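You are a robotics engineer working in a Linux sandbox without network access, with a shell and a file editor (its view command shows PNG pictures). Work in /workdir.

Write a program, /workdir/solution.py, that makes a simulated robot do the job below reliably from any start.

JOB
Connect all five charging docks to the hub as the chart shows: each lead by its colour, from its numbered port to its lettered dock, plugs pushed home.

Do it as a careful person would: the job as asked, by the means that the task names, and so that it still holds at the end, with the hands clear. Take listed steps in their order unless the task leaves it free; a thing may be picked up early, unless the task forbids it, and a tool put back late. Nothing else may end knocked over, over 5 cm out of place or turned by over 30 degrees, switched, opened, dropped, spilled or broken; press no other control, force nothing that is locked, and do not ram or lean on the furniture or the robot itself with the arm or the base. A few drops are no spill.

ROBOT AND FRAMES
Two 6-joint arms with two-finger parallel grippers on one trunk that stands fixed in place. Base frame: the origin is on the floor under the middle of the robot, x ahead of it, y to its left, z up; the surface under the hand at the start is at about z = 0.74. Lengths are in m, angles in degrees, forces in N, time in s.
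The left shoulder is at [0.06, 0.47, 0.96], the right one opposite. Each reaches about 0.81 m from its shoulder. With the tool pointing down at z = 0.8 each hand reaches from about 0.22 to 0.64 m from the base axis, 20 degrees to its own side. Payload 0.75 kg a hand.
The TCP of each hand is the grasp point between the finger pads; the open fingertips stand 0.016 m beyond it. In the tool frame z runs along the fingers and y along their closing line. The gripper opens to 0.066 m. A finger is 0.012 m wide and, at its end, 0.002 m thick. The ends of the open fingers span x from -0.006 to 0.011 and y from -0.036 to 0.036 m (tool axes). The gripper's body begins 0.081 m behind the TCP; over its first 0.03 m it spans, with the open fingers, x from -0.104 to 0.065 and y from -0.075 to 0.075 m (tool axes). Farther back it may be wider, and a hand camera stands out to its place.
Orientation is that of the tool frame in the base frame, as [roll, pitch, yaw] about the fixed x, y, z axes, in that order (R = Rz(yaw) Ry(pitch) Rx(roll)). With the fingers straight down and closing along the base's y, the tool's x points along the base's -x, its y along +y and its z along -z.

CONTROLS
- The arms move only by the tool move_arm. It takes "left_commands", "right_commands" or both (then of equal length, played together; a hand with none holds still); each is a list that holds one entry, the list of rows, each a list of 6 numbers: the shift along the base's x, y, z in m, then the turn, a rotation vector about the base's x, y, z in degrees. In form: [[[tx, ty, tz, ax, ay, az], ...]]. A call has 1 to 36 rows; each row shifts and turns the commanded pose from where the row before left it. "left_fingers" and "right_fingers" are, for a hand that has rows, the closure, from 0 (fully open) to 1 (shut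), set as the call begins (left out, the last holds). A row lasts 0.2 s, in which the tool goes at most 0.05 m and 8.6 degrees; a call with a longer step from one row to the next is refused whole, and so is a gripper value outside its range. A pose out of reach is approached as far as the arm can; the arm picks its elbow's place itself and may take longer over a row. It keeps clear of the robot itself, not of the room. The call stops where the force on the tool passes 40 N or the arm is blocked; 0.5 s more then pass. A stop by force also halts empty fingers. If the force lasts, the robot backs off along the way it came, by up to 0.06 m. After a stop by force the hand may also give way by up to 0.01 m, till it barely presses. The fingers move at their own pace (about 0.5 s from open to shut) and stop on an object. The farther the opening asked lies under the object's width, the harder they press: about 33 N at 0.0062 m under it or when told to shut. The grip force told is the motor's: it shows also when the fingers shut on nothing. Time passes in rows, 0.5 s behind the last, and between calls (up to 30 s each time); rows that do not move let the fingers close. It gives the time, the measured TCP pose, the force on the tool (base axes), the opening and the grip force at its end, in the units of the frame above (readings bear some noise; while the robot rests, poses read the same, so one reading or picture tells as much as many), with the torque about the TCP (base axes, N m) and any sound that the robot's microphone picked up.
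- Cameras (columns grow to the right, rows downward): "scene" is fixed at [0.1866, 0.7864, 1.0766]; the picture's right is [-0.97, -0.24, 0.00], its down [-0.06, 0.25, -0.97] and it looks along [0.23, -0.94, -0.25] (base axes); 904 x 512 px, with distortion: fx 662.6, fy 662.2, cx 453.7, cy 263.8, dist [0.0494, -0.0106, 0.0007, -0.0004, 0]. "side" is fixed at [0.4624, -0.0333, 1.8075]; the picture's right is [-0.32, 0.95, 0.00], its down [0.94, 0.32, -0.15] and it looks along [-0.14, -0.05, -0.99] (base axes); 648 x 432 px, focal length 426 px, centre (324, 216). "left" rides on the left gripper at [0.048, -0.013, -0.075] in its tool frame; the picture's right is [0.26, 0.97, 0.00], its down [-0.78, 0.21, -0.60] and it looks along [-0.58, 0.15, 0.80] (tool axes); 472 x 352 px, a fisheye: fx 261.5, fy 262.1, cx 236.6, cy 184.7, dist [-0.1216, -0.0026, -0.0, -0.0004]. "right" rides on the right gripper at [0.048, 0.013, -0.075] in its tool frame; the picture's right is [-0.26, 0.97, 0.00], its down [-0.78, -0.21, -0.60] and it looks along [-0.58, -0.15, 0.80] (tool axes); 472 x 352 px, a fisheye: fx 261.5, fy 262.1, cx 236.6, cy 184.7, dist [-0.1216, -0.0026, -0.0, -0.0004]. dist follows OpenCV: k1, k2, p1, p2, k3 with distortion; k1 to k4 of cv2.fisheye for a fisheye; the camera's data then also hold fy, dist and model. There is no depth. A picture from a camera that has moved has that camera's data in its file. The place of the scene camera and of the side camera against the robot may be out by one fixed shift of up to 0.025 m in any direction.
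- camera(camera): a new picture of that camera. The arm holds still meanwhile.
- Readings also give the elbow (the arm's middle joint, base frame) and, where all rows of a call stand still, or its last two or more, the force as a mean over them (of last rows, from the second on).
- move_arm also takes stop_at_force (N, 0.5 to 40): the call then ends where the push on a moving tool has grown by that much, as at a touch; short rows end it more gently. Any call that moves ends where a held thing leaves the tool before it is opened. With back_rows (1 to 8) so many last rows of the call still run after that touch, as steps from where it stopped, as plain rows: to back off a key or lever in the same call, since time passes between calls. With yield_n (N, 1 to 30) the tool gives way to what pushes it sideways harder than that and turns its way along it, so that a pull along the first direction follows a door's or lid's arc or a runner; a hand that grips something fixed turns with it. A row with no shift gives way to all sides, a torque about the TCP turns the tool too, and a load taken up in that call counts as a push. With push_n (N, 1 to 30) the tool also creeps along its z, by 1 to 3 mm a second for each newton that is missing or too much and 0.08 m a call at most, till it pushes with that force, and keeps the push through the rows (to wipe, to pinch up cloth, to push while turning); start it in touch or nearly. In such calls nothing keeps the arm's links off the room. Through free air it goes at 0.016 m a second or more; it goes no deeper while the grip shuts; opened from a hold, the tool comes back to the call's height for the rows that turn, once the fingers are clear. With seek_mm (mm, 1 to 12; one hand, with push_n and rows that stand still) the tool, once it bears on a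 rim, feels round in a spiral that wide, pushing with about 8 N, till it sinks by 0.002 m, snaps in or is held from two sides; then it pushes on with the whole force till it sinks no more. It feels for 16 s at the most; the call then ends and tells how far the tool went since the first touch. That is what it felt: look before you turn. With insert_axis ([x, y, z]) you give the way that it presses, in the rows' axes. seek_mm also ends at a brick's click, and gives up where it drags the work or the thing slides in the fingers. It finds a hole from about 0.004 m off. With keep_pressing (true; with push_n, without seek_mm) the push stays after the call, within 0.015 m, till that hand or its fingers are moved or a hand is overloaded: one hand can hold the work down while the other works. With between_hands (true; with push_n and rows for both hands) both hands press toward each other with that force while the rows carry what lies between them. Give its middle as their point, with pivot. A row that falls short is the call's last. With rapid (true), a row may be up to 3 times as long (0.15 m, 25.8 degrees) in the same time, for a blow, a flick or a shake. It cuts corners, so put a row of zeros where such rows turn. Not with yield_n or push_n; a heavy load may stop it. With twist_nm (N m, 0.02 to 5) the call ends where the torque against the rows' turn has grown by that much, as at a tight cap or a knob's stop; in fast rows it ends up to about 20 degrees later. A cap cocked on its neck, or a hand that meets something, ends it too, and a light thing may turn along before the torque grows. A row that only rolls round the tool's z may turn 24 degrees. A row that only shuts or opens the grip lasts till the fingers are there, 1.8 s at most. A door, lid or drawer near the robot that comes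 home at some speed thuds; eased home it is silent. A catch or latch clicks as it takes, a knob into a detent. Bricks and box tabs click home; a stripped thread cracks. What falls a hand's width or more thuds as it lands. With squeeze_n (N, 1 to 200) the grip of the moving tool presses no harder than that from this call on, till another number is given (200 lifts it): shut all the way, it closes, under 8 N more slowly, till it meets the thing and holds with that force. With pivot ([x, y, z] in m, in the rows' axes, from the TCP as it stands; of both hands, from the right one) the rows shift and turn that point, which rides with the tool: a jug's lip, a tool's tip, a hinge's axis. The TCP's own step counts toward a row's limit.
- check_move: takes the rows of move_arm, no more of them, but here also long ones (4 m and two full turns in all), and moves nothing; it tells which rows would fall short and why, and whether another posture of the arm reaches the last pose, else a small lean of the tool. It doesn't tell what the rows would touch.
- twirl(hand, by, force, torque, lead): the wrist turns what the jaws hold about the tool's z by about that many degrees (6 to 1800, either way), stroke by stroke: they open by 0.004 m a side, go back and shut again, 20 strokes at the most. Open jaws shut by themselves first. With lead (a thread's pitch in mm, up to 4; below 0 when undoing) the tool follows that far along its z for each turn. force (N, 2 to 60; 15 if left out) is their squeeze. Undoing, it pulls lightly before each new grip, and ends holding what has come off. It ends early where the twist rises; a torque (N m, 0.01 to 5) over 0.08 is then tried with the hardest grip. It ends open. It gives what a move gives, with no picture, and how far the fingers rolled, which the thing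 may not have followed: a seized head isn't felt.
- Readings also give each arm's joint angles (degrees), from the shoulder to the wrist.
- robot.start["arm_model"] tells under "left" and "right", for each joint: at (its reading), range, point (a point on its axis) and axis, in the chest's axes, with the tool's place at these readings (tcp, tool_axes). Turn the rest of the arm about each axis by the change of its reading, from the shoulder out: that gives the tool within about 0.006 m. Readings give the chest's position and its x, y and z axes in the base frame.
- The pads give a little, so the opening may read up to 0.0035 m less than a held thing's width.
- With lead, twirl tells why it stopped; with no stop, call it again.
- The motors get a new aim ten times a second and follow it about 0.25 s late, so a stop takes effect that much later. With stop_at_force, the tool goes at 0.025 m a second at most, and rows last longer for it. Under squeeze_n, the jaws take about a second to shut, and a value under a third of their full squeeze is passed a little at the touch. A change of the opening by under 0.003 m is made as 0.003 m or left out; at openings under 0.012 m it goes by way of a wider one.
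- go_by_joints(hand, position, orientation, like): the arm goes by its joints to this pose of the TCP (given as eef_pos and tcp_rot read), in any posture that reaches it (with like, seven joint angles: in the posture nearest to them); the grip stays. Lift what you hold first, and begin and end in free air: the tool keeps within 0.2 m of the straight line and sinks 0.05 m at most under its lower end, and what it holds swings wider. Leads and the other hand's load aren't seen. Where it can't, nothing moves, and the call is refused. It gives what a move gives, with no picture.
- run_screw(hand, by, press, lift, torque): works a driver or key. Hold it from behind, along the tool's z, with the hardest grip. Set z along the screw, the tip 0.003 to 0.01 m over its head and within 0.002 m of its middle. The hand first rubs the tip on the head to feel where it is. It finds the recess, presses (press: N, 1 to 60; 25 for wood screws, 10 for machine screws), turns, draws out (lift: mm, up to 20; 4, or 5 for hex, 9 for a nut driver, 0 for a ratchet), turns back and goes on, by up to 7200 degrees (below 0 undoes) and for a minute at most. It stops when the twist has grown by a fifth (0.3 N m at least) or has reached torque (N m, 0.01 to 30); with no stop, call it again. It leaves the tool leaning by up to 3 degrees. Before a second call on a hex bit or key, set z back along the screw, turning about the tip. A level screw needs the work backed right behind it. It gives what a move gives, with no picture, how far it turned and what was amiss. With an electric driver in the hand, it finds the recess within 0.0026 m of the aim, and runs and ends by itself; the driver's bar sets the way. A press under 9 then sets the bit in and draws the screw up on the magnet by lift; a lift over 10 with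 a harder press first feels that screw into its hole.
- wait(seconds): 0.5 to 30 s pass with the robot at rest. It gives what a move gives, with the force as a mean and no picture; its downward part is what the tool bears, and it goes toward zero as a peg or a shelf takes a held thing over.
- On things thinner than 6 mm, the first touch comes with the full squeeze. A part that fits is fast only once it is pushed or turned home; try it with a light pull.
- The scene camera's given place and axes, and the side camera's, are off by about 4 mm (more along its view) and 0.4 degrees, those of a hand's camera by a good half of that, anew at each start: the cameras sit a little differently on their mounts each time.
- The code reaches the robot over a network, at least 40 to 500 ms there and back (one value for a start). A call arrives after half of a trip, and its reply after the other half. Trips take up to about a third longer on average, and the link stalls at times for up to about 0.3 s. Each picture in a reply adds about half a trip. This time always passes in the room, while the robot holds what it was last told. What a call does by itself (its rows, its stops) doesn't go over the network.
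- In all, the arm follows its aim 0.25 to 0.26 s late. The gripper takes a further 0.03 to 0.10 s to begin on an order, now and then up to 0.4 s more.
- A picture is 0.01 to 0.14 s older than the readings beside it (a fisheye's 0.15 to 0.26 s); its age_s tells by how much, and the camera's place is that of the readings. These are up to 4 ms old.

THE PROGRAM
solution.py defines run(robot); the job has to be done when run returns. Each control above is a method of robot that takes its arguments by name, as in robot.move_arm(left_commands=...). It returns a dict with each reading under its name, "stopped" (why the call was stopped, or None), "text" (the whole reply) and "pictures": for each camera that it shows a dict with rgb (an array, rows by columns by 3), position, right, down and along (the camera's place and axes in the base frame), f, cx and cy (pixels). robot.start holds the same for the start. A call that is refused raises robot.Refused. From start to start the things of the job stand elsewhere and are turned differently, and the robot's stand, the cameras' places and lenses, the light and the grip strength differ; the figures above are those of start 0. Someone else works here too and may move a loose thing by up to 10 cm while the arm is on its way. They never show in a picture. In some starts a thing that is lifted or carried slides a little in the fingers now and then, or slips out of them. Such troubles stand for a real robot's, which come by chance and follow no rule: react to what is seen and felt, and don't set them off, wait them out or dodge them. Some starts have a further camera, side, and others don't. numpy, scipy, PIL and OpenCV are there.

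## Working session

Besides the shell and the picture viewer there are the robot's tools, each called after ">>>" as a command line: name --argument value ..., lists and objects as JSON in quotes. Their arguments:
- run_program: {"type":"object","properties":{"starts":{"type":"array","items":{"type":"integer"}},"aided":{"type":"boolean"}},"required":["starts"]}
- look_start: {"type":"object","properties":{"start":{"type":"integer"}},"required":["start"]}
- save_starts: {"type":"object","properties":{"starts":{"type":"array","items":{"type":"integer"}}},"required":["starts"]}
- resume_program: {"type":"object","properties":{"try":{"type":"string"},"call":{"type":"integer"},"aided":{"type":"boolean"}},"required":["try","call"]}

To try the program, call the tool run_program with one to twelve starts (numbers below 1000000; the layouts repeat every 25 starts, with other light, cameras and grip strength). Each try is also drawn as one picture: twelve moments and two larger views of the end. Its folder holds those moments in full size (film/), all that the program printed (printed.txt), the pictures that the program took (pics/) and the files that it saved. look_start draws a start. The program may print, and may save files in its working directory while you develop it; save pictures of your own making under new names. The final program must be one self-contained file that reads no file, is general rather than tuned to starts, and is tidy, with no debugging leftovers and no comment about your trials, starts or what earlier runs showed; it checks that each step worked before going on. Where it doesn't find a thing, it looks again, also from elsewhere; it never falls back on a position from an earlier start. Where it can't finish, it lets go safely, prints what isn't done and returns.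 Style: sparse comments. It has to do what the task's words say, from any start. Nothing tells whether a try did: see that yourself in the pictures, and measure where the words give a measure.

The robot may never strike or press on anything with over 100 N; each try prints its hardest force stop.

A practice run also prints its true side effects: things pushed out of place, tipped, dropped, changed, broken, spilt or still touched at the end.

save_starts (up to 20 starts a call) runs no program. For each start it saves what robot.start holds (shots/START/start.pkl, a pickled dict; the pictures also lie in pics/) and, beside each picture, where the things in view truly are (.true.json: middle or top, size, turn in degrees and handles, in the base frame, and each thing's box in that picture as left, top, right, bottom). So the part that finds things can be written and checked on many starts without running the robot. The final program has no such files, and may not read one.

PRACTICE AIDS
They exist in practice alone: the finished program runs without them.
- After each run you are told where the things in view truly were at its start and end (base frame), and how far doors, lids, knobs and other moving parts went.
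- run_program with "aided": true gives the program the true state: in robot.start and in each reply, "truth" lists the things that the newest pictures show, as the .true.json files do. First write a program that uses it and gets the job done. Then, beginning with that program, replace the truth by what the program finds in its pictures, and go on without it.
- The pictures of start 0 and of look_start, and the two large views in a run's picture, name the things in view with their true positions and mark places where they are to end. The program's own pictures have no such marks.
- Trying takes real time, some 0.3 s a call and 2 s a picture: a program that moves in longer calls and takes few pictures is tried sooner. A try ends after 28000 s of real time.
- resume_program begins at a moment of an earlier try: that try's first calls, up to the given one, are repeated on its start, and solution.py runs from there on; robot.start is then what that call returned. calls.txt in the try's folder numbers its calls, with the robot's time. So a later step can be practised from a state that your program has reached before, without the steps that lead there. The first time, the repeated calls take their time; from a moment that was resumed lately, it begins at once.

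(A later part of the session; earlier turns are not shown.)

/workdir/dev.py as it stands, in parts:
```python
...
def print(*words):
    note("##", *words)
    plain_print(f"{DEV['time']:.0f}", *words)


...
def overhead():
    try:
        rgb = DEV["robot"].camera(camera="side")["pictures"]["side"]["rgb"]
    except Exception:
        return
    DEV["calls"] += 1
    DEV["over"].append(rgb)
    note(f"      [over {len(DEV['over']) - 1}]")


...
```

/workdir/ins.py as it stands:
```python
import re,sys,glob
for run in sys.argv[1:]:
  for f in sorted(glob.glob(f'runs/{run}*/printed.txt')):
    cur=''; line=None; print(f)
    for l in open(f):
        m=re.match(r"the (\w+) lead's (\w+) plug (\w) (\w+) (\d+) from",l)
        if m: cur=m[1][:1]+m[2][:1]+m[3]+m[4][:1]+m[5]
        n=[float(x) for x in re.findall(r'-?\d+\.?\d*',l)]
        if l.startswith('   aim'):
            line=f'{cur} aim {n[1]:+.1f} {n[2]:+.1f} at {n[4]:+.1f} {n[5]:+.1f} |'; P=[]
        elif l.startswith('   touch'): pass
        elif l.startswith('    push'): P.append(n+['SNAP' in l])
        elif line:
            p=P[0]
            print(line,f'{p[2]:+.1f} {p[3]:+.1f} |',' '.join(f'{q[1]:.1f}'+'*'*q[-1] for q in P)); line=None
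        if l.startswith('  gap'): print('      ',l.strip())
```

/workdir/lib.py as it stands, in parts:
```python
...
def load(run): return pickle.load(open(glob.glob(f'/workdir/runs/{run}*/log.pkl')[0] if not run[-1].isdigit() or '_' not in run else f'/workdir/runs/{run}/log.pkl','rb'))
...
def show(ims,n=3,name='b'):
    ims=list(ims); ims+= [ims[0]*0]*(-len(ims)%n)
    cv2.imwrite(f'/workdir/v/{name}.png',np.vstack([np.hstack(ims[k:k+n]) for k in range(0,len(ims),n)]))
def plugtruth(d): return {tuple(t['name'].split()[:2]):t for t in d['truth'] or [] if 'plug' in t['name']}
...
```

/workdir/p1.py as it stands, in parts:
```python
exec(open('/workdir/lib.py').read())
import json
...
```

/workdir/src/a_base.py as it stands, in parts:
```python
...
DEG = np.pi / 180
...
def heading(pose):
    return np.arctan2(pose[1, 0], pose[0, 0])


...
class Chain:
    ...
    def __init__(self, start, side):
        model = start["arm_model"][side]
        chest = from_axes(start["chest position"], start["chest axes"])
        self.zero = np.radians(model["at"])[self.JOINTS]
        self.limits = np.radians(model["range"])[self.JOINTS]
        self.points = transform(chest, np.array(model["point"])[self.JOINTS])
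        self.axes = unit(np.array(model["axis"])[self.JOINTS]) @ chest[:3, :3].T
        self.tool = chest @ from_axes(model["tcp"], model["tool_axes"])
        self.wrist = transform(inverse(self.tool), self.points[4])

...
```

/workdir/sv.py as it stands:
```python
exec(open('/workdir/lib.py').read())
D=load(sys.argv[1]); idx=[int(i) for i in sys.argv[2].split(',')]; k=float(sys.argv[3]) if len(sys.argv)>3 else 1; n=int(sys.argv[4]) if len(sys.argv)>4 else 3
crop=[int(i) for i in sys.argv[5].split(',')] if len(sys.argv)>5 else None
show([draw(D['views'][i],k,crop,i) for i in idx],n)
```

```bash
cd /workdir; cat > lg.sh <<'E'
for r in "$@"; do echo == $r; grep -E "^the |^##|STOP|\[over" runs/$r/notes.txt | sed -E "s/the (\w)\w+ lead's (\w)\w+ plug/\1\2/; s/array//; s/[][()]//g; s/\.( |,|$)/\1/g; s/ +/ /g; s/ via None//; s/ 74[56] / /; s/ from//; s/ right / R/; s/ left / L/; s/stopped in row.*limit at//; s/ the readings are.*measured one//" | awk '/^ over/{printf " @%s",$2;next}/^ STOP/{printf " STOP%s",$2;next}{printf "\n%s",substr($0,1,100)}' | uniq ; echo; done
E
cat > ov.py <<'E'
exec(open('/workdir/lib.py').read())
ims=[]
for a in sys.argv[2:]:
    run,idx=a.split(':'); D=load(run); O=D['over']
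    for i in (range(len(O)) if idx=='all' else [int(i) for i in idx.split(',')]):
        pic=D['start']['pictures']['side']; P=np.moveaxis(np.mgrid[0.60:0.14:-0.0018,0.56:-0.56:-0.0018,0.745:0.746][...,0],0,-1)-pic['position']
        u=(P@pic['right'])/(P@pic['along'])*pic['f']+pic['cx']; v=(P@pic['down'])/(P@pic['along'])*pic['f']+pic['cy']
        im=cv2.remap(np.ascontiguousarray(O[i][...,::-1]),np.float32(u),np.float32(v),cv2.INTER_CUBIC); cv2.putText(im,f'{run[4:]}:{i}',(4,250),0,0.5,(0,255,255),2); im[:2]=0; im[:,:2]=0; ims.append(im)
show(ims,int(sys.argv[1]))
E
sed -i 's/printed.txt/notes.txt/' ins.py
bash lg.sh 015_start3 015_start5 015_start12 015_start24 015_start9; python3 ov.py 3 015_start2:0,2,3,4,5,6,7,8,9,10,11,12 015_start0:7,8,9,10 015_start10:12,13
```

```text
== 015_start3

wf 5 R22 448 -170 20 @0
bf 4 R28 480 -333 -31 via 370.3, -410 , 42
## another lead lies by bf
bf 4 R28 478 -335 -29 via 370.3, -410 , 42 @1
wr E R15 476 -252 17 @2
rf 2 L22 396 110 -16 via 410.3, 180 , 0
## another lead lies by rf
rf 2 L22 392 109 -16 via 410.3, 170 , 0 @3
rr A L28 366 24 -19 via 290.3, -70 , -28 @4
yf 1 L28 482 109 -13 @5
yr C L46 475 20 -7 via 330.3, -170 , -51 @6
yr C R22 335 -171 -68 @7
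rf 2 L34 413 170 0 @8
rr A L22 291 -71 -49 @9
br B R34 431 -409 -33 via 330.3, -190 , 0
## another lead lies by br
bf 4 R0 369 -410 37 via 330.3, -200 , 14 @10
br B R34 421 -415 43 via 330.3, -270 , 0
## another lead lies by br
br B R0 421 -412 -12 via 330.3, -270 , 0 @11
bf 4 R8 331 -199 16 via 330.3, -40 , 0 @12
br B R0 330 -271 7 via 330.3, -100 , 0 @13
bf 4 R34 330 -39 16
## another lead lies by bf
bf 4 R34 331 -38 15 @14
br B R40 330 -97 11 via 330.3, 160 , 45 @15
## br cannot be taken up
br B L22 342 121 87
## another lead lies by br
br B L22 341 121 91 @16
gf 3 L15 489 378 -7 via 330.3, 350 , 41 @17
gr D L15 478 292 -7 via 305.3, 20 , -26 @18
gf 3 L40 329 351 43 @19
gr D R8 308 21 -45
## gr does not show close by
gr D R8 303 -5 -80 @20
## calls 517 time 859.9 cpu 73.5

== 015_start5

yf 1 R28 431 -2 16 via 320.9, 70 , 24 @0
rr A L22 424 51 11 via 440.9, 110 , 0 @1
yf 1 L28 324 70 36
## another lead lies by yf
yf 1 L28 325 74 52 @2
bf 4 R22 381 -219 -20 via 280.9, 0 , 27
## another lead lies by bf
bf 4 R0 381 -218 -21 via 280.9, -300 , 42 @3
wf 5 R8 450 -139 0 via 360.9, -220 , 40
## wf is not where it was
wf 5 R8 403 -153 15 via 320.9, -200 , 42 @4
yr C R22 456 -88 -8 @5
wf 5 R34 329 -193 7 @6
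wr E R15 441 -228 3 @7
rf 2 L34 410 140 8 @8
gr D L8 466 256 -24 via 440.9, 290 , -11 @9
rr A L15 448 109 57 @10
br B R34 347 -301 -12 via 295.9, -50 , 6
## br is not where it was
bf 4 R34 330 -312 -69 @11
br B R40 354 -295 -56 via 320.9, 160 , 47
## br does not show close by
br B R40 354 -287 -91 via 320.9, 160 , 47
## br does not show close by
br B R40 354 -287 -91 via 320.9, 160 , 47
## br does not show close by
br B R40 354 -287 -91 via 320.9, 160 , 47
## br does not show close by
br B R40 355 -288 -88 via 320.9, 160 , 47 @12
br B L22 327 147 56 @13
gr D L8 437 288 -5 via 320.9, 120 , -47 @14
gf 3 L15 508 336 -24 via 320.9, 190 , 0 @15
gf 3 L40 319 190 -8 @16
gr D L46 314 127 -16 via 295.9, -180 , -55
## gr is not where it was
gr D R34 333 108 100 STOP476 STOP482 STOP499 STOP500 STOP501 STOP502 STOP506 STOP507 STOP508 STOP514 STOP515 STOP516 STOP519
## the Rarm was stopped:  40 N
gr D R34 322 109 40 STOP564 STOP565 STOP567 STOP568
## the Rarm was stopped:  40 N
gr D L46 324 103 -9 via 295.9, -180 , -55 @17
gr D R22 314 -160 -20 STOP617 STOP618 STOP621
## the Rarm was stopped:  40 N
gr D R22 316 -159 -17 STOP648 STOP649 STOP650 STOP651 STOP652 STOP653 STOP659 STOP666 STOP667 STOP674 STOP675 STOP681 STOP683 STOP690 STOP691 STOP697 STOP699 STOP705 STOP707 STOP713 STOP714 STOP715 STOP721 STOP722 STOP723
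## gr does not go into its socket
gr D R22 318 -159 -16 STOP754 STOP755 STOP756 STOP757 STOP758 STOP759 STOP773 STOP780 STOP781 STOP789 STOP796 STOP805 STOP812 STOP821 STOP829
## gr does not go into its socket
## not done: gr is not home
## calls 841 time 1282.8 cpu 91.3

== 015_start12

wf 5 L40 467 -43 -15 @0
bf 4 R0 411 -255 -3 via 364 , -301.1, 0 @1
wr E R22 435 -131 -19 @2
rr A L8 377 118 -8 via 304 , 190.7, -21 @3
yf 1 L22 438 196 19 @4
yr C L28 475 115 23 via 324 , -79.2, -51 @5
yr C R22 324 -79 -80 @6
rf 2 L8 373 225 -15 @7
gr D L0 425 356 -16 via 404 , 390.9, -1 @8
rr A L8 303 192 -17
## rr does not show close by
rr A L8 303 146 -83 STOP354 STOP355 STOP356
## rr does not go into its socket
rr A L15 414 244 24
## rr does not show close by
rr A L15 415 243 20
## rr does not show close by STOP384
## the Larm was stopped:  45 N
rr A L15 415 244 24 @9
gr D L0 401 391 1 via 324, 201, -30 @10
gf 3 L15 454 440 -20 @11
gr D L15 324 201 -52 via 299, -109, -55
## gr is not where it was
gr D L40 306 172 -108 via 324, -159, -52
## gr does not show close by
gr D L40 306 172 -108 via 324, -159, -52 @12
gr D R22 323 -160 -81 @13
bf 4 R34 360 -294 -8 via 324 , -68.8, 9
## another lead lies by bf
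bf 4 R34 361 -298 -3 via 324 , -68.8, 6 @14
br B R0 400 -341 3 via 324 , -138.8, 0 @15
bf 4 R22 325 -68 16 via 324 , 51.1, 0 @16
bf 4 L28 323 53 5 @17
br B R46 323 -138 7 via 299 , 181.2, 54 @18
br B L8 304 178 103 STOP673 STOP687 STOP689 STOP703 STOP718 STOP747 STOP749
## br does not go into its socket
## not done: br is not home
## calls 789 time 1176.4 cpu 77.1

== 015_start24

rr A L15 370 36 -16 via 273.4, 70 , -35 @0
yf 1 L34 439 -27 -16 @1
wf 5 R8 388 -154 15 via 293.4, -170 , 29 @2
yr C R22 419 -113 -15 @3
bf 4 R22 462 -213 -8 via 313.4, -60 , 26 @4
wf 5 R15 301 -166 32 @5
br B R0 433 -299 -9 via 313.4, -370 , -14 @6
wr E R15 422 -254 -25 @7
rf 2 L28 398 122 -16
## another lead lies by rf
rf 2 L28 397 122 -16 @8
gf 3 L8 407 227 36 via 433.4, 290 , 0 @9
gr D L0 449 156 3 via 293.4, 270 , -51 @10
rr A L15 273 71 -31
## rr is not where it was
rr A L15 259 15 -96 @11
br B R28 316 -369 -29 via 313.4, -130 , 0 @12
bf 4 R34 306 -71 17
## another lead lies by bf
bf 4 R34 305 -71 15 @13
br B R40 314 -127 13 via 313.4, 160 , 47 @14
## br cannot be taken up
br B L22 328 117 87 @15
gr D L0 290 272 -49 via 313.4, 0 , -38 @16
gf 3 L40 434 289 8 @17
gr D R8 316 -2 -40 STOP453
## the Rarm was stopped: stopped in row 6 right hand: the held thing Lthe tool; the commanded pose i
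## gr cannot be taken up
## not done: gr is not home
## calls 725 time 1217.2 cpu 99.2

== 015_start9

rf 2 R22 464 -66 -16 via 399.4, 10 , 0 @0
rr A R22 440 -151 -19 via 279.4, -30 , -37 @1
yf 1 R34 458 -108 -5
## yf is not where it was
yf 1 R34 439 -103 -17 @2
wf 5 R0 432 -244 -8 via 299.4, -260 , 29 @3
yr C R15 431 -192 -16 @4
wf 5 R8 301 -261 28 @5
bf 4 R0 393 -409 29 via 319.4, -470 , 48 @6
wr E R8 418 -332 -8 @7
rf 2 R22 401 12 0
## another lead lies by rf
rf 2 R28 394 13 35 @8
rr A R22 344 -38 51 via 319.4, 120 , 46 @9
gf 3 L22 421 148 32 via 439.4, 190 , 0 @10
gr D L15 482 78 41 via 319.4, 180 , -51 @11
rr A L22 327 101 71
## rr is not where it was
rr A L22 319 73 64 @12
gr D L34 333 185 -5 via 319.4, -120 , -44 @13
gf 3 L22 443 189 28 via 294.4, -60 , 0
## gf is not where it was
gf 3 L22 393 162 31 via 294.4, -60 , 0 @14
gf 3 R22 295 -60 -5 @15
gr D R15 314 -117 -36
## gr does not show close by
gr D R22 340 -155 -109 @16
bf 4 R0 317 -471 47 via 319.4, -260 , 25 @17
br B R0 428 -478 -15 via 319.4, -330 , 0 @18
bf 4 R8 315 -259 16 @19
br B R28 319 -332 9 via 319.4, 60 , 47 @20
br B L28 320 64 45 @21
## calls 525 time 639.4 cpu 69.7
```

View /workdir/v/b.png

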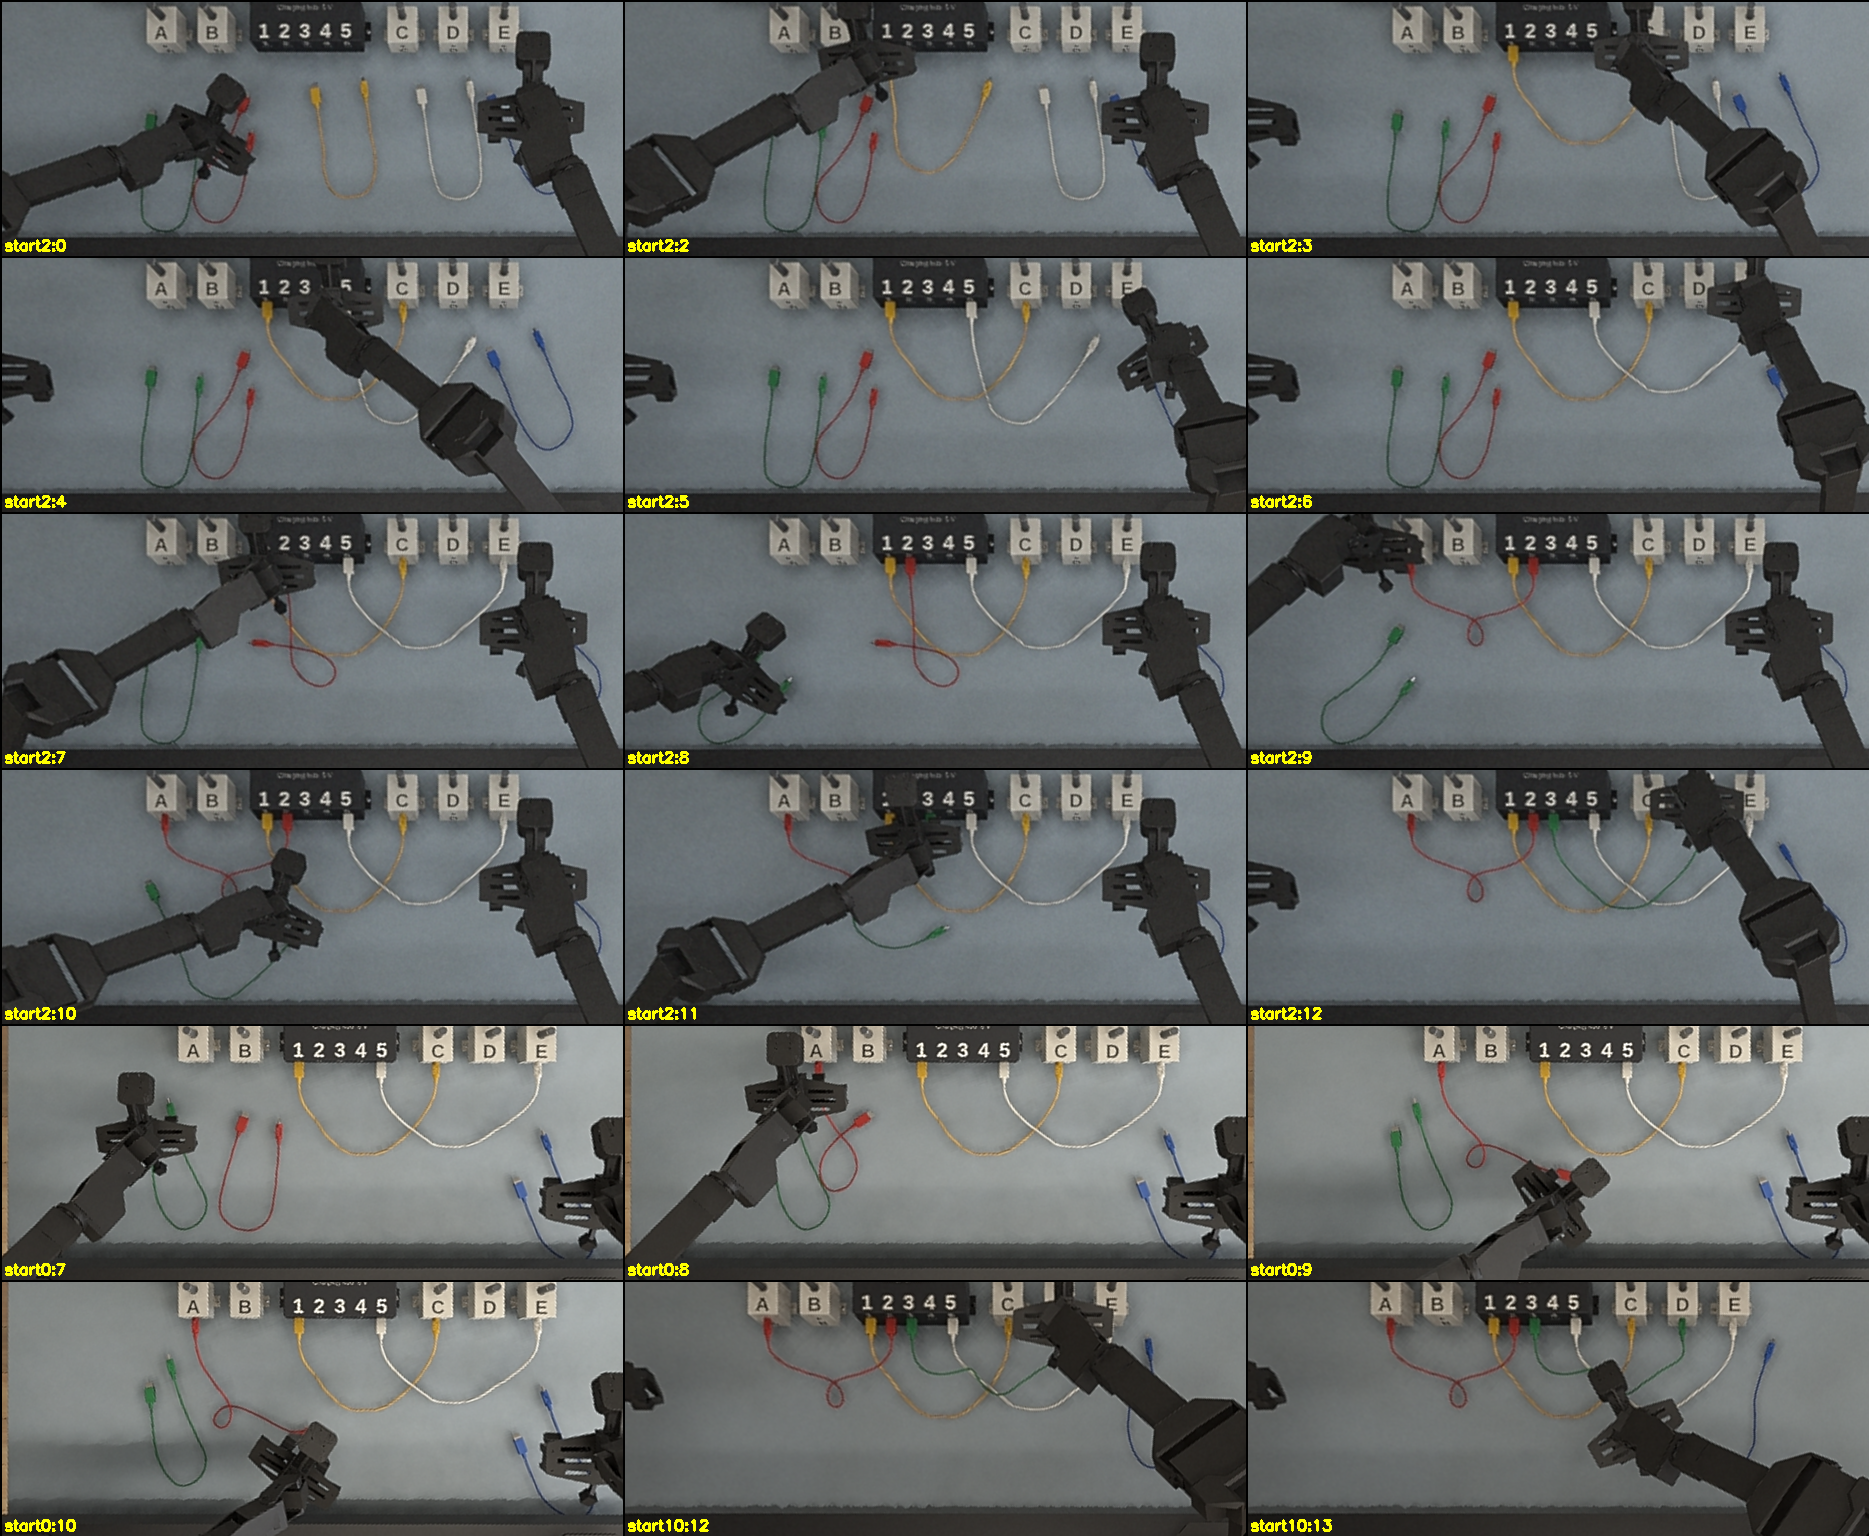

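```bash
cd /workdir; python3 ins.py 015_start2/ 2>/dev/null | head -0; sed -i "s#runs/{run}\*/#runs/{run}/#" ins.py; python3 ins.py 015_start2 015_start0 | grep -v gap | cut -c1-110
```

```text
runs/015_start2/notes.txt
yf1l28 aim +0.0 +0.0 at -1.8 +0.3 | -3.3 -1.2 | -1.5 -1.2
yf1l28 aim +0.0 +0.0 at -0.3 +1.0 | +0.5 +0.1 | -1.1 0.1 0.7 2.8 7.3*
yrCr22 aim +0.0 +0.0 at +0.5 +1.1 | -0.0 +0.2 | -1.4 -0.7 1.2 2.6 4.4 6.6*
wf5r22 aim +0.0 +0.0 at -0.6 +1.7 | +0.5 +1.4 | -0.1 1.6 2.2 6.8*
wrEr8 aim +0.0 +0.0 at -0.5 +0.3 | -0.0 +0.5 | -0.7 0.3 1.9 2.4 2.7 3.4 4.5 12.2
wrEr8 aim +0.0 +0.0 at +1.3 +0.1 | +1.9 +0.2 | -2.9 -2.7
wrEr8 aim +0.0 +0.0 at -2.8 +0.5 | -2.6 -0.0 | -3.4 -3.5
wrEr8 aim +0.0 +0.0 at +0.2 +0.4 | -0.1 -0.6 | -3.1 -2.9
wrEr8 aim +0.0 +0.5 at +0.6 +1.2 | +0.8 +1.6 | -3.1 -3.0
wrEr8 aim -0.2 +0.2 at +0.5 +0.0 | +0.3 -0.2 | -4.1 -4.0
wrEr8 aim +0.2 -1.8 at -0.6 -1.7 | -0.7 -2.0 | -4.5 -4.3
wrEr8 aim -1.0 +0.8 at +0.5 +0.7 | +0.5 +0.5 | -3.3 -3.3
wrEr8 aim -1.2 +1.0 at -1.2 +0.4 | -1.3 +0.3 | -3.7 -3.6
wrEr8 aim -1.0 +1.8 at -1.2 +3.7 | -1.1 +3.5 | -2.6 -2.4
wrEr15 aim +0.0 +0.0 at +1.6 +0.0 | +0.7 -2.4 | -3.2 -3.1
wrEr15 aim +0.0 +0.5 at +1.2 +1.4 | +1.2 -2.1 | -3.1 -3.0
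wrEr15 aim +0.0 +0.2 at -1.9 +1.9 | -2.1 -1.9 | -3.6 -3.6
wrEr15 aim +0.0 +0.2 at -0.4 +2.8 | -0.1 +2.2 | -2.9 -2.7
wrEr15 aim +0.0 +0.2 at +0.1 +1.5 | +0.5 +1.0 | -3.0 -2.8
wrEr15 aim -0.5 +0.0 at -0.2 +1.0 | -0.2 -0.1 | -2.3 -2.0 -0.1 2.7 3.6 3.9 5.1 12.4
wrEr15 aim -1.0 -0.8 at -0.1 +0.2 | -2.7 -0.6 | 0.7 1.3 2.3 5.3 5.5 5.6 5.7 5.8 5.8
wrEr15 aim -1.2 -0.2 at +1.2 +0.6 | +0.5 -1.0 | -1.0 0.8 4.5 4.6 4.7 4.9
wrEr15 aim +0.0 +0.0 at +0.3 -0.5 | +0.2 -1.3 | -2.4 -1.8 0.9 3.1 6.9*
rf2l28 aim +0.0 +0.0 at +1.0 +0.5 | +0.5 +0.7 | -0.4 0.7 2.4 3.9 7.5*
rrAl8 aim +0.0 +0.0 at -0.1 +0.5 | -0.3 +0.1 | -0.7 0.9 1.8 2.7 3.0 3.5 4.5 10.5 11.8
rrAl8 aim -0.5 +0.0 at -0.6 +1.6 | +0.3 -0.3 | -0.4 0.4 2.1 2.5 3.1 4.8 5.2 5.2 5.5
rrAl8 aim -1.5 +0.0 at -2.4 -0.1 | -1.6 -1.4 | -1.2 -1.0
rrAl8 aim -1.2 +0.2 at -1.4 +0.5 | -1.4 +0.5 | -0.8 -0.6
rrAl8 aim +0.2 -0.2 at -0.5 -0.2 | -0.8 -0.7 | -1.2 -0.6 -0.3 3.3 3.4 3.4 3.4 3.4 3.4
rrAl8 aim -1.2 -4.5 at -2.9 -1.5 | -4.2 -5.4 | -1.6 -1.4
rrAl8 aim -2.0 -3.3 at -1.8 -1.4 | -2.3 -5.6 | -2.3 -2.3
rrAl8 aim -1.8 -3.0 at -0.6 -1.0 | -0.4 -3.5 | -1.1 0.0 0.5 1.6 3.3 3.6 3.7
rrAl8 aim -1.0 +1.8 at -0.3 +3.0 | -1.6 +0.5 | -3.0 -2.9
rrAl8 aim -1.0 +1.2 at -0.2 +3.5 | -1.4 +1.5 | -2.9 -2.8
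rrAl8 aim +0.0 +0.0 at +0.4 +0.3 | -0.1 -0.1 | -0.6 1.4 2.8 4.6 7.4*
gf3l40 aim +0.0 +0.0 at -1.0 -0.4 | -2.1 -1.4 | -3.7 -3.6
gf3l40 aim +0.0 +0.0 at -0.0 +1.1 | -1.0 +0.9 | -2.7 -0.7 0.8 5.2*
grDr8 aim +0.0 +0.0 at +0.8 +0.5 | +0.6 +0.2 | -0.5 -0.3
grDr8 aim -0.5 +0.8 at -1.5 -0.2 | +0.3 -0.5 | -0.2 0.7 2.0 3.2 3.9 7.3 10.0 12.1
grDr8 aim +0.2 +1.8 at +0.4 +2.2 | +0.3 +2.3 | 0.4 2.0 2.9 3.5 4.0 4.7 4.6 4.7 4.8
grDr8 aim +0.8 +1.8 at +0.7 +1.5 | +0.4 +1.5 | 0.3 1.5 2.9 2.8 3.0 3.1 3.1 3.2 3.3
grDr8 aim +0.8 +1.2 at +0.7 +2.0 | +0.5 +1.1 | -0.6 0.4 1.8 2.1 2.3 2.3 2.3 2.4 2.4
grDr8 aim +0.8 +1.0 at +1.0 +2.0 | +0.2 +1.4 | -0.5 0.5 1.3 1.4 1.5 1.5 1.5 1.6 1.7
grDr8 aim +0.8 +1.5 at +1.7 +1.9 | +0.6 +2.0 | 0.4 1.7 2.4 2.4 2.6 2.6 2.7 2.7 2.7
grDr8 aim +0.8 +1.5 at -0.1 +1.9 | +0.7 +2.4 | 0.3 1.6 1.8 2.2 2.5 2.6 2.7 2.7 2.7
grDr8 aim +1.0 +1.8 at +1.1 +1.0 | +0.7 +1.9 | 1.4 2.3 2.4 2.5 2.5 2.5 2.6 2.6 2.6
grDr8 aim +1.0 +1.8 at +1.6 +2.0 | +0.7 +1.9 | 0.9 1.7 1.9 2.0 2.1 2.2 2.2 2.1 2.1
grDr8 aim +0.0 +0.0 at +0.3 +0.4 | +0.4 -0.2 | 0.2 1.6 2.8 6.3 7.7*
runs/015_start0/notes.txt
yf1l34 aim +0.0 +0.0 at +0.1 +0.5 | -2.6 -2.0 | -3.0 -2.8
yf1l34 aim +0.0 +0.0 at +2.9 -3.3 | -0.1 +0.8 | -1.2 0.9 5.5*
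yrCr22 aim +0.0 +0.0 at +0.7 +0.8 | +0.2 +0.3 | -0.5 0.8 1.3 6.5*
wf5r8 aim +0.0 +0.0 at -0.2 +0.0 | +1.0 +0.8 | -2.0 1.6 1.9 2.1 6.2*
wrEr15 aim +0.0 +0.0 at +0.3 -0.4 | -0.0 +0.1 | -0.9 -0.2 0.7 1.9 2.2 2.5 2.8 2.9 3.1
wrEr15 aim +0.2 +2.0 at -0.5 +2.5 | +0.6 +3.3 | -0.8 0.2 1.1 1.8 1.8 2.2 2.5 2.7 2.8
wrEr15 aim +0.2 +3.5 at +0.9 +3.2 | +0.3 +4.1 | 0.1 1.3 1.4 2.0 2.2 2.4 2.9 3.1 3.2
wrEr15 aim +0.5 +3.3 at +1.8 +2.6 | +0.3 +2.5 | -1.2 -0.6 0.9 1.2 1.3 1.5 1.9 2.3 2.5
wrEr15 aim +0.2 +3.8 at +0.2 +3.3 | +0.4 +4.4 | 0.8 2.0 2.0 2.2 2.4 2.4 2.6 2.8 2.9
wrEr15 aim +0.5 +3.5 at +1.5 +4.2 | +0.2 +4.1 | 0.1 1.5 1.5 1.7 1.8 1.9 2.0 2.4 2.5
wrEr15 aim +0.5 +3.5 at +0.5 +2.9 | -0.1 +1.2 | -0.9 -0.9
wrEr15 aim +0.2 +4.0 at +0.9 +4.1 | -0.2 +4.2 | 0.9 1.1
wrEr15 aim +0.2 +3.0 at +0.5 +3.6 | -0.3 +1.6 | -1.0 -1.0
wrEr15 aim +0.5 +3.3 at +1.6 +4.2 | -0.1 +3.6 | -0.4 -0.1
wrEr15 aim +0.0 +0.0 at +0.3 +1.5 | -0.0 -0.2 | -1.9 -0.6 -0.4 1.8 2.3 2.4 2.6 3.1 3.2
wrEr15 aim +0.2 +1.8 at +1.0 +3.8 | +0.3 +3.4 | -0.0 0.6 1.1 1.0 1.5 1.7 1.8 1.9 2.0
wrEr15 aim +0.2 +1.8 at +0.5 +2.2 | +0.8 +0.2 | -1.4 -1.3
wrEr15 aim +0.0 +1.8 at +0.1 +2.0 | -0.7 +0.6 | -1.7 -1.7
wrEr15 aim +0.2 +2.0 at +0.6 +3.7 | +0.5 +3.1 | -0.7 0.0 1.1 1.0 1.1 1.3 1.8 2.5 2.6
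wrEr15 aim +0.2 +2.0 at +0.8 +1.3 | +0.5 +1.5 | -0.9 -0.9
wrEr15 aim -0.2 +2.3 at -0.5 +3.0 | -1.2 +1.0 | -1.1 -1.0
wrEr15 aim -0.2 +2.3 at -0.4 +3.4 | -0.7 +3.1 | -0.5 0.5 1.9 1.9 2.0 2.2 2.3 2.8 2.9
wrEr15 aim +0.2 +5.2 at +1.7 +6.4 | +0.2 +6.5 | 1.1 1.5 1.8
wrEr15 aim +0.2 +6.0 at +0.7 +5.5 | +0.1 +6.1 | 0.8 1.3 1.6
wrEr15 aim +0.0 +0.0 at +0.3 -0.0 | -0.0 -0.1 | -0.0 0.6 1.4 2.4 4.7 6.5*
rrAl22 aim +0.0 +0.0 at -0.5 +0.3 | -0.2 -0.6 | -1.8 -0.2 2.1 6.6*
```

```bash
cd /workdir; awk '/white lead.s round plug E/{c++} c==1' runs/015_start2/notes.txt | head -42 | cut -c1-150; echo; awk '/white lead.s round plug E/{c++} c==1' runs/015_start0/notes.txt | head -45 | cut -c1-150
```

```text
the white lead's round plug E right 8 from [ 460. -294.  746.] 8 via None
      [view 43 call 163 t 216 right fit 0.62]
  locate round score 0.76 det 5.9 share 0.89 clutter 0 [ 460.8 -295.2  746.9] -31.8 roll 0.0 moved [ 0.8 -1.2  0.9]
      [view 44 call 165 t 220 right fit 0.64]
  locate round score 0.83 det 8.6 share 0.85 clutter 0 [ 460.2 -293.6  748. ] -31.3 roll 0.0 moved [-1.8  2.4  2. ]
  down [-0.3  0.   0.1] [0.4 0.7 6. ]
      [view 45 call 170 t 225 right fit 0.59]
  inspect share 0.68 [ 0.8  0.   0.1 -0.1  0.3  0.5] w 10.5
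      [view 46 call 172 t 228 right fit 0.64]
  wide 0.54 0.58 [ -0.3   0.3   5.7  -0.2 -12.1   0.1]
  inspect share 0.54 [ 0.6 -0.1  0.2  0.  -0.1  0.1] w 10.5
      [view 47 call 174 t 229 right fit 0.65]
  wide 0.54 0.58 [ 0.   0.   1.3 -0.1 -0.2 -0.3]
  inspect share 0.54 [ 0.4 -0.1  0.1  0.   0.1  0. ] w 10.5
   aim [0. 0. 0.] tip [-4.7 -0.5  0.3] lead [ 0.  -0.   0.5] 0.0
   touch [-2.  -0.   0.2]
    push 4 [-0.7 -0.   0.5] [-5.6  0.9  1.9]  
    push 12 [0.3 0.1 0.6] [-10.9   1.6  -3.7]  
    push 17 [1.9 0.2 2.1] [-17.2   1.2  -3. ]  
    push 21 [2.4 0.3 3.2] [-23.1   0.6  -4.6]  
    push 24 [2.7 0.4 3.4] [-24.4   0.   -3.9]  
    push 27 [3.4 0.2 4. ] [-28.5  -1.1  -2.9]  
    push 30 [4.5 0.3 4.8] [-29.2   0.8  -4.2]  
    push 32 [12.2  0.2 10.4] [-24.2   2.7  -6.4]  
      [view 48 call 188 t 246 right fit 0.62]
  wide 0.32 0.51 [-9.1  0.6  2.9 -0.  -5.6  2.4]
  inspect share 0.51 [ 0. -0.  0.  0. -0. -0.] w 10.5
   aim [0. 0. 0.] tip [-4.   1.3  0.1] lead [0.  0.  0.4] 0.0
   touch [-2.9  1.8  0.3]
    push 4 [-2.9  1.9  0.2] [-6.9  0.5  6.9]  
    push 12 [-2.7  2.1 -0. ] [-11.6   1.1   3.4]  
      [view 49 call 196 t 254 right fit 0.69]
  inspect share 0.65 [-0.6  0.1 -0.2 -0.   0.3  0.5] w 10.5
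   aim [0. 0. 0.] tip [-3.7 -2.8  0.5] lead [ 0.  -0.6  0.3] 0.0
   touch [-3.5 -2.8  0.2]
    push 4 [-3.4 -2.6 -0. ] [-8.2 -2.1  7.1]  
    push 12 [-3.5 -2.4 -0.1] [-14.   -1.4   1.3]  
      [view 50 call 204 t 263 right fit 0.71]
  inspect share 0.65 [ 0.2  0.2  0.2 -0.  -0.3  0.6] w 10.5
   aim [0. 0. 0.] tip [-4.2  0.2  0.4] lead [0.  0.1 0.2] 0.0
   touch [-3.2 -0.1 -0.4]
    push 4 [-3.1 -0.1 -0.6] [-5.3  0.2  6.7]  

the white lead's round plug E right 15 from [ 384. -268.  746.] -17 via None
      [view 44 call 162 t 225 right fit 0.69]
  locate round score 0.86 det 5.7 share 0.96 clutter 0 [ 382.6 -272.2  746.5] -33.4 roll 0.0 moved [-1.4 -4.2  0.5]
      [view 45 call 164 t 228 right fit 0.59]
  locate round score 0.81 det 7.9 share 0.90 clutter 0 [ 382.3 -271.3  747. ] -33.5 roll 0.0 moved [-0.7  0.7  1. ]
  down [0.5 0.7 0.2] [0.3 0.  7.4]
      [view 46 call 169 t 234 right fit 0.69]
  inspect share 0.65 [ 1.  -0.   0.   0.   0.   0.2] w 10.6
      [view 47 call 171 t 236 right fit 0.60]
  inspect share 0.65 [ 0.9  0.  -0.  -0.   0.3  0. ] w 10.6
      [view 48 call 173 t 239 right fit 0.71]
  wide 0.55 0.60 [ 1.9  0.1  2.1 -0.  -8.7  1.1]
  inspect share 0.55 [ 1.4 -0.   0.1 -0.   0.1  0.2] w 10.6
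   aim [0. 0. 0.] tip [-3.9  0.3 -0.4] lead [ 0.  -0.   0.5] 0.0
   touch [-2.2  0.  -0.4]
    push 4 [-0.9 -0.   0.1] [-4.8  1.   1.2]  
    push 12 [-0.2 -0.   0.1] [-10.7   1.3  -4.2]  
    push 17 [0.7 0.  1. ] [-15.2   0.1  -4.8]  
    push 21 [1.9 0.1 1.7] [-18.    0.5  -5. ]  
    push 24 [ 2.2 -0.   2.1] [-24.    0.4  -5.7]  
    push 27 [2.5 0.1 2.2] [-25.8   1.4  -4.8]  
    push 30 [2.8 0.2 2.7] [-29.9   1.   -6.6]  
    push 32 [ 2.9 -0.   2.7] [-30.5   1.   -5.2]  
    push 32 [ 3.1 -0.1  2.7] [-30.8   1.   -2.9]  
      [view 49 call 188 t 257 right fit 0.69]
  wide 0.57 0.62 [ 0.7  0.1 -1.1  0.  11.3  0.2]
  inspect share 0.57 [1.3 0.1 0.1 0.  0.6 1. ] w 10.6
   aim [0.  0.2 2. ] tip [-4.3 -0.5  2.5] lead [ 0.  -0.   0.6] 0.0
   touch [-2.3  0.3  2.7]
    push 4 [-0.8  0.6  3.3] [-6.5  1.8  1.9]  
    push 12 [0.2 0.7 3.2] [-11.8   0.8  -2.3]  
    push 17 [1.1 0.6 2.9] [-17.4   1.   -3.4]  
    push 21 [1.8 0.4 3. ] [-22.2   0.3  -3.9]  
    push 24 [1.8 0.3 3. ] [-24.9   1.9  -4.7]  
    push 27 [2.2 0.5 3.1] [-26.9   1.3  -5.7]  
    push 30 [2.5 0.6 3.3] [-31.1   1.   -4.6]  
    push 32 [2.7 0.5 3.3] [-32.3   1.8  -4.6]  
    push 32 [2.8 0.5 3.4] [-31.3   2.2  -5.9]  
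      [view 50 call 203 t 275 right fit 0.73]
  wide 0.57 0.66 [ 1.   0.2  1.2  0.  -1.3  1.2]
  inspect share 0.57 [ 1.8 -0.   0.3  0.1 -0.5  0.9] w 10.6
   aim [0.  0.2 3.5] tip [-4.6  0.9  3.2] lead [ 0.  -0.   0.4] 0.0
   touch [-1.3  0.1  3.7]
    push 4 [0.1 0.3 4.1] [-5.4  1.6  0.9]  
    push 12 [1.3 0.6 3.9] [-14.1  -0.2  -0.5]  
```

```bash
cd /workdir; cat > q1.py <<'E'
exec(open('/workdir/lib.py').read())
D=load(sys.argv[1]); key=tuple(sys.argv[2].split(','))
for i in map(int,sys.argv[3].split(',')):
    d=D['views'][i]; t=plugtruth(d).get(key); m=[p for c,k,p in d['marks'] if (c,k)==key]
    if i==int(sys.argv[3].split(',')[0]): print(t)
    if t and m: p=m[-1]; print(i,'truth',np.array(t['centre'])*1000,t['yaw'],np.array(t['size'])*1000,'est',p[:3,3]*1000,round(heading(p)/DEG,1),'pitch',round(np.arcsin(p[2,0])/DEG,1))
print(D['views'][i]['places']*1000)
E
python3 q1.py 015_start0 white,round 45,46,47,48,49,50,51,52; python3 sv.py 015_start0 46,47,48,49,50,51 2 3 110,100,360,352
```

```text
{'name': 'white round plug', 'centre': [0.384, -0.275, 0.746], 'size': [0.012, 0.012, 0.048], 'yaw': -123.0, 'tilt': 90, 'foot_top_z': [0.74, 0.752]}
45 truth [ 384. -275.  746.] -123.0 [12. 12. 48.] est [ 382.3 -271.3  747. ] -33.5 pitch -0.2
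46 truth [ 368. -262.  792.] -123.0 [12. 12. 48.] est [ 366.1 -259.8  791.8] -33.3 pitch -0.2
47 truth [ 477. -399.  776.] -90.0 [12. 12. 48.] est [ 474.9 -396.5  775.4] -0.4 pitch -0.3
48 truth [ 494. -402.  774.] -90.0 [12. 12. 48.] est [ 492.1 -399.4  773.3] 0.3 pitch -0.0
49 truth [ 492. -401.  776.] -90.0 [12. 12. 48.] est [ 490.6 -398.3  775.3] 1.1 pitch -0.5
50 truth [ 493. -402.  776.] -91.0 [12. 12. 48.] est [ 492.6 -399.7  776.5] -0.2 pitch 1.0
51 truth [ 491. -403.  776.] -91.0 [12. 12. 48.] est [ 490.4 -400.   776.1] 0.2 pitch -0.8
52 truth [ 491. -402.  777.] -91.0 [12. 12. 48.] est [ 491.1 -399.   777.3] -0.1 pitch 0.8
[[ 522.9  -53.1  740. ]
 [ 522.3  111.4  740. ]
 [ 522.3  201.5  740. ]
 [ 522.7 -223.1  740. ]
 [ 522.8 -313.   740. ]
 [ 522.9 -402.4  740. ]]
```

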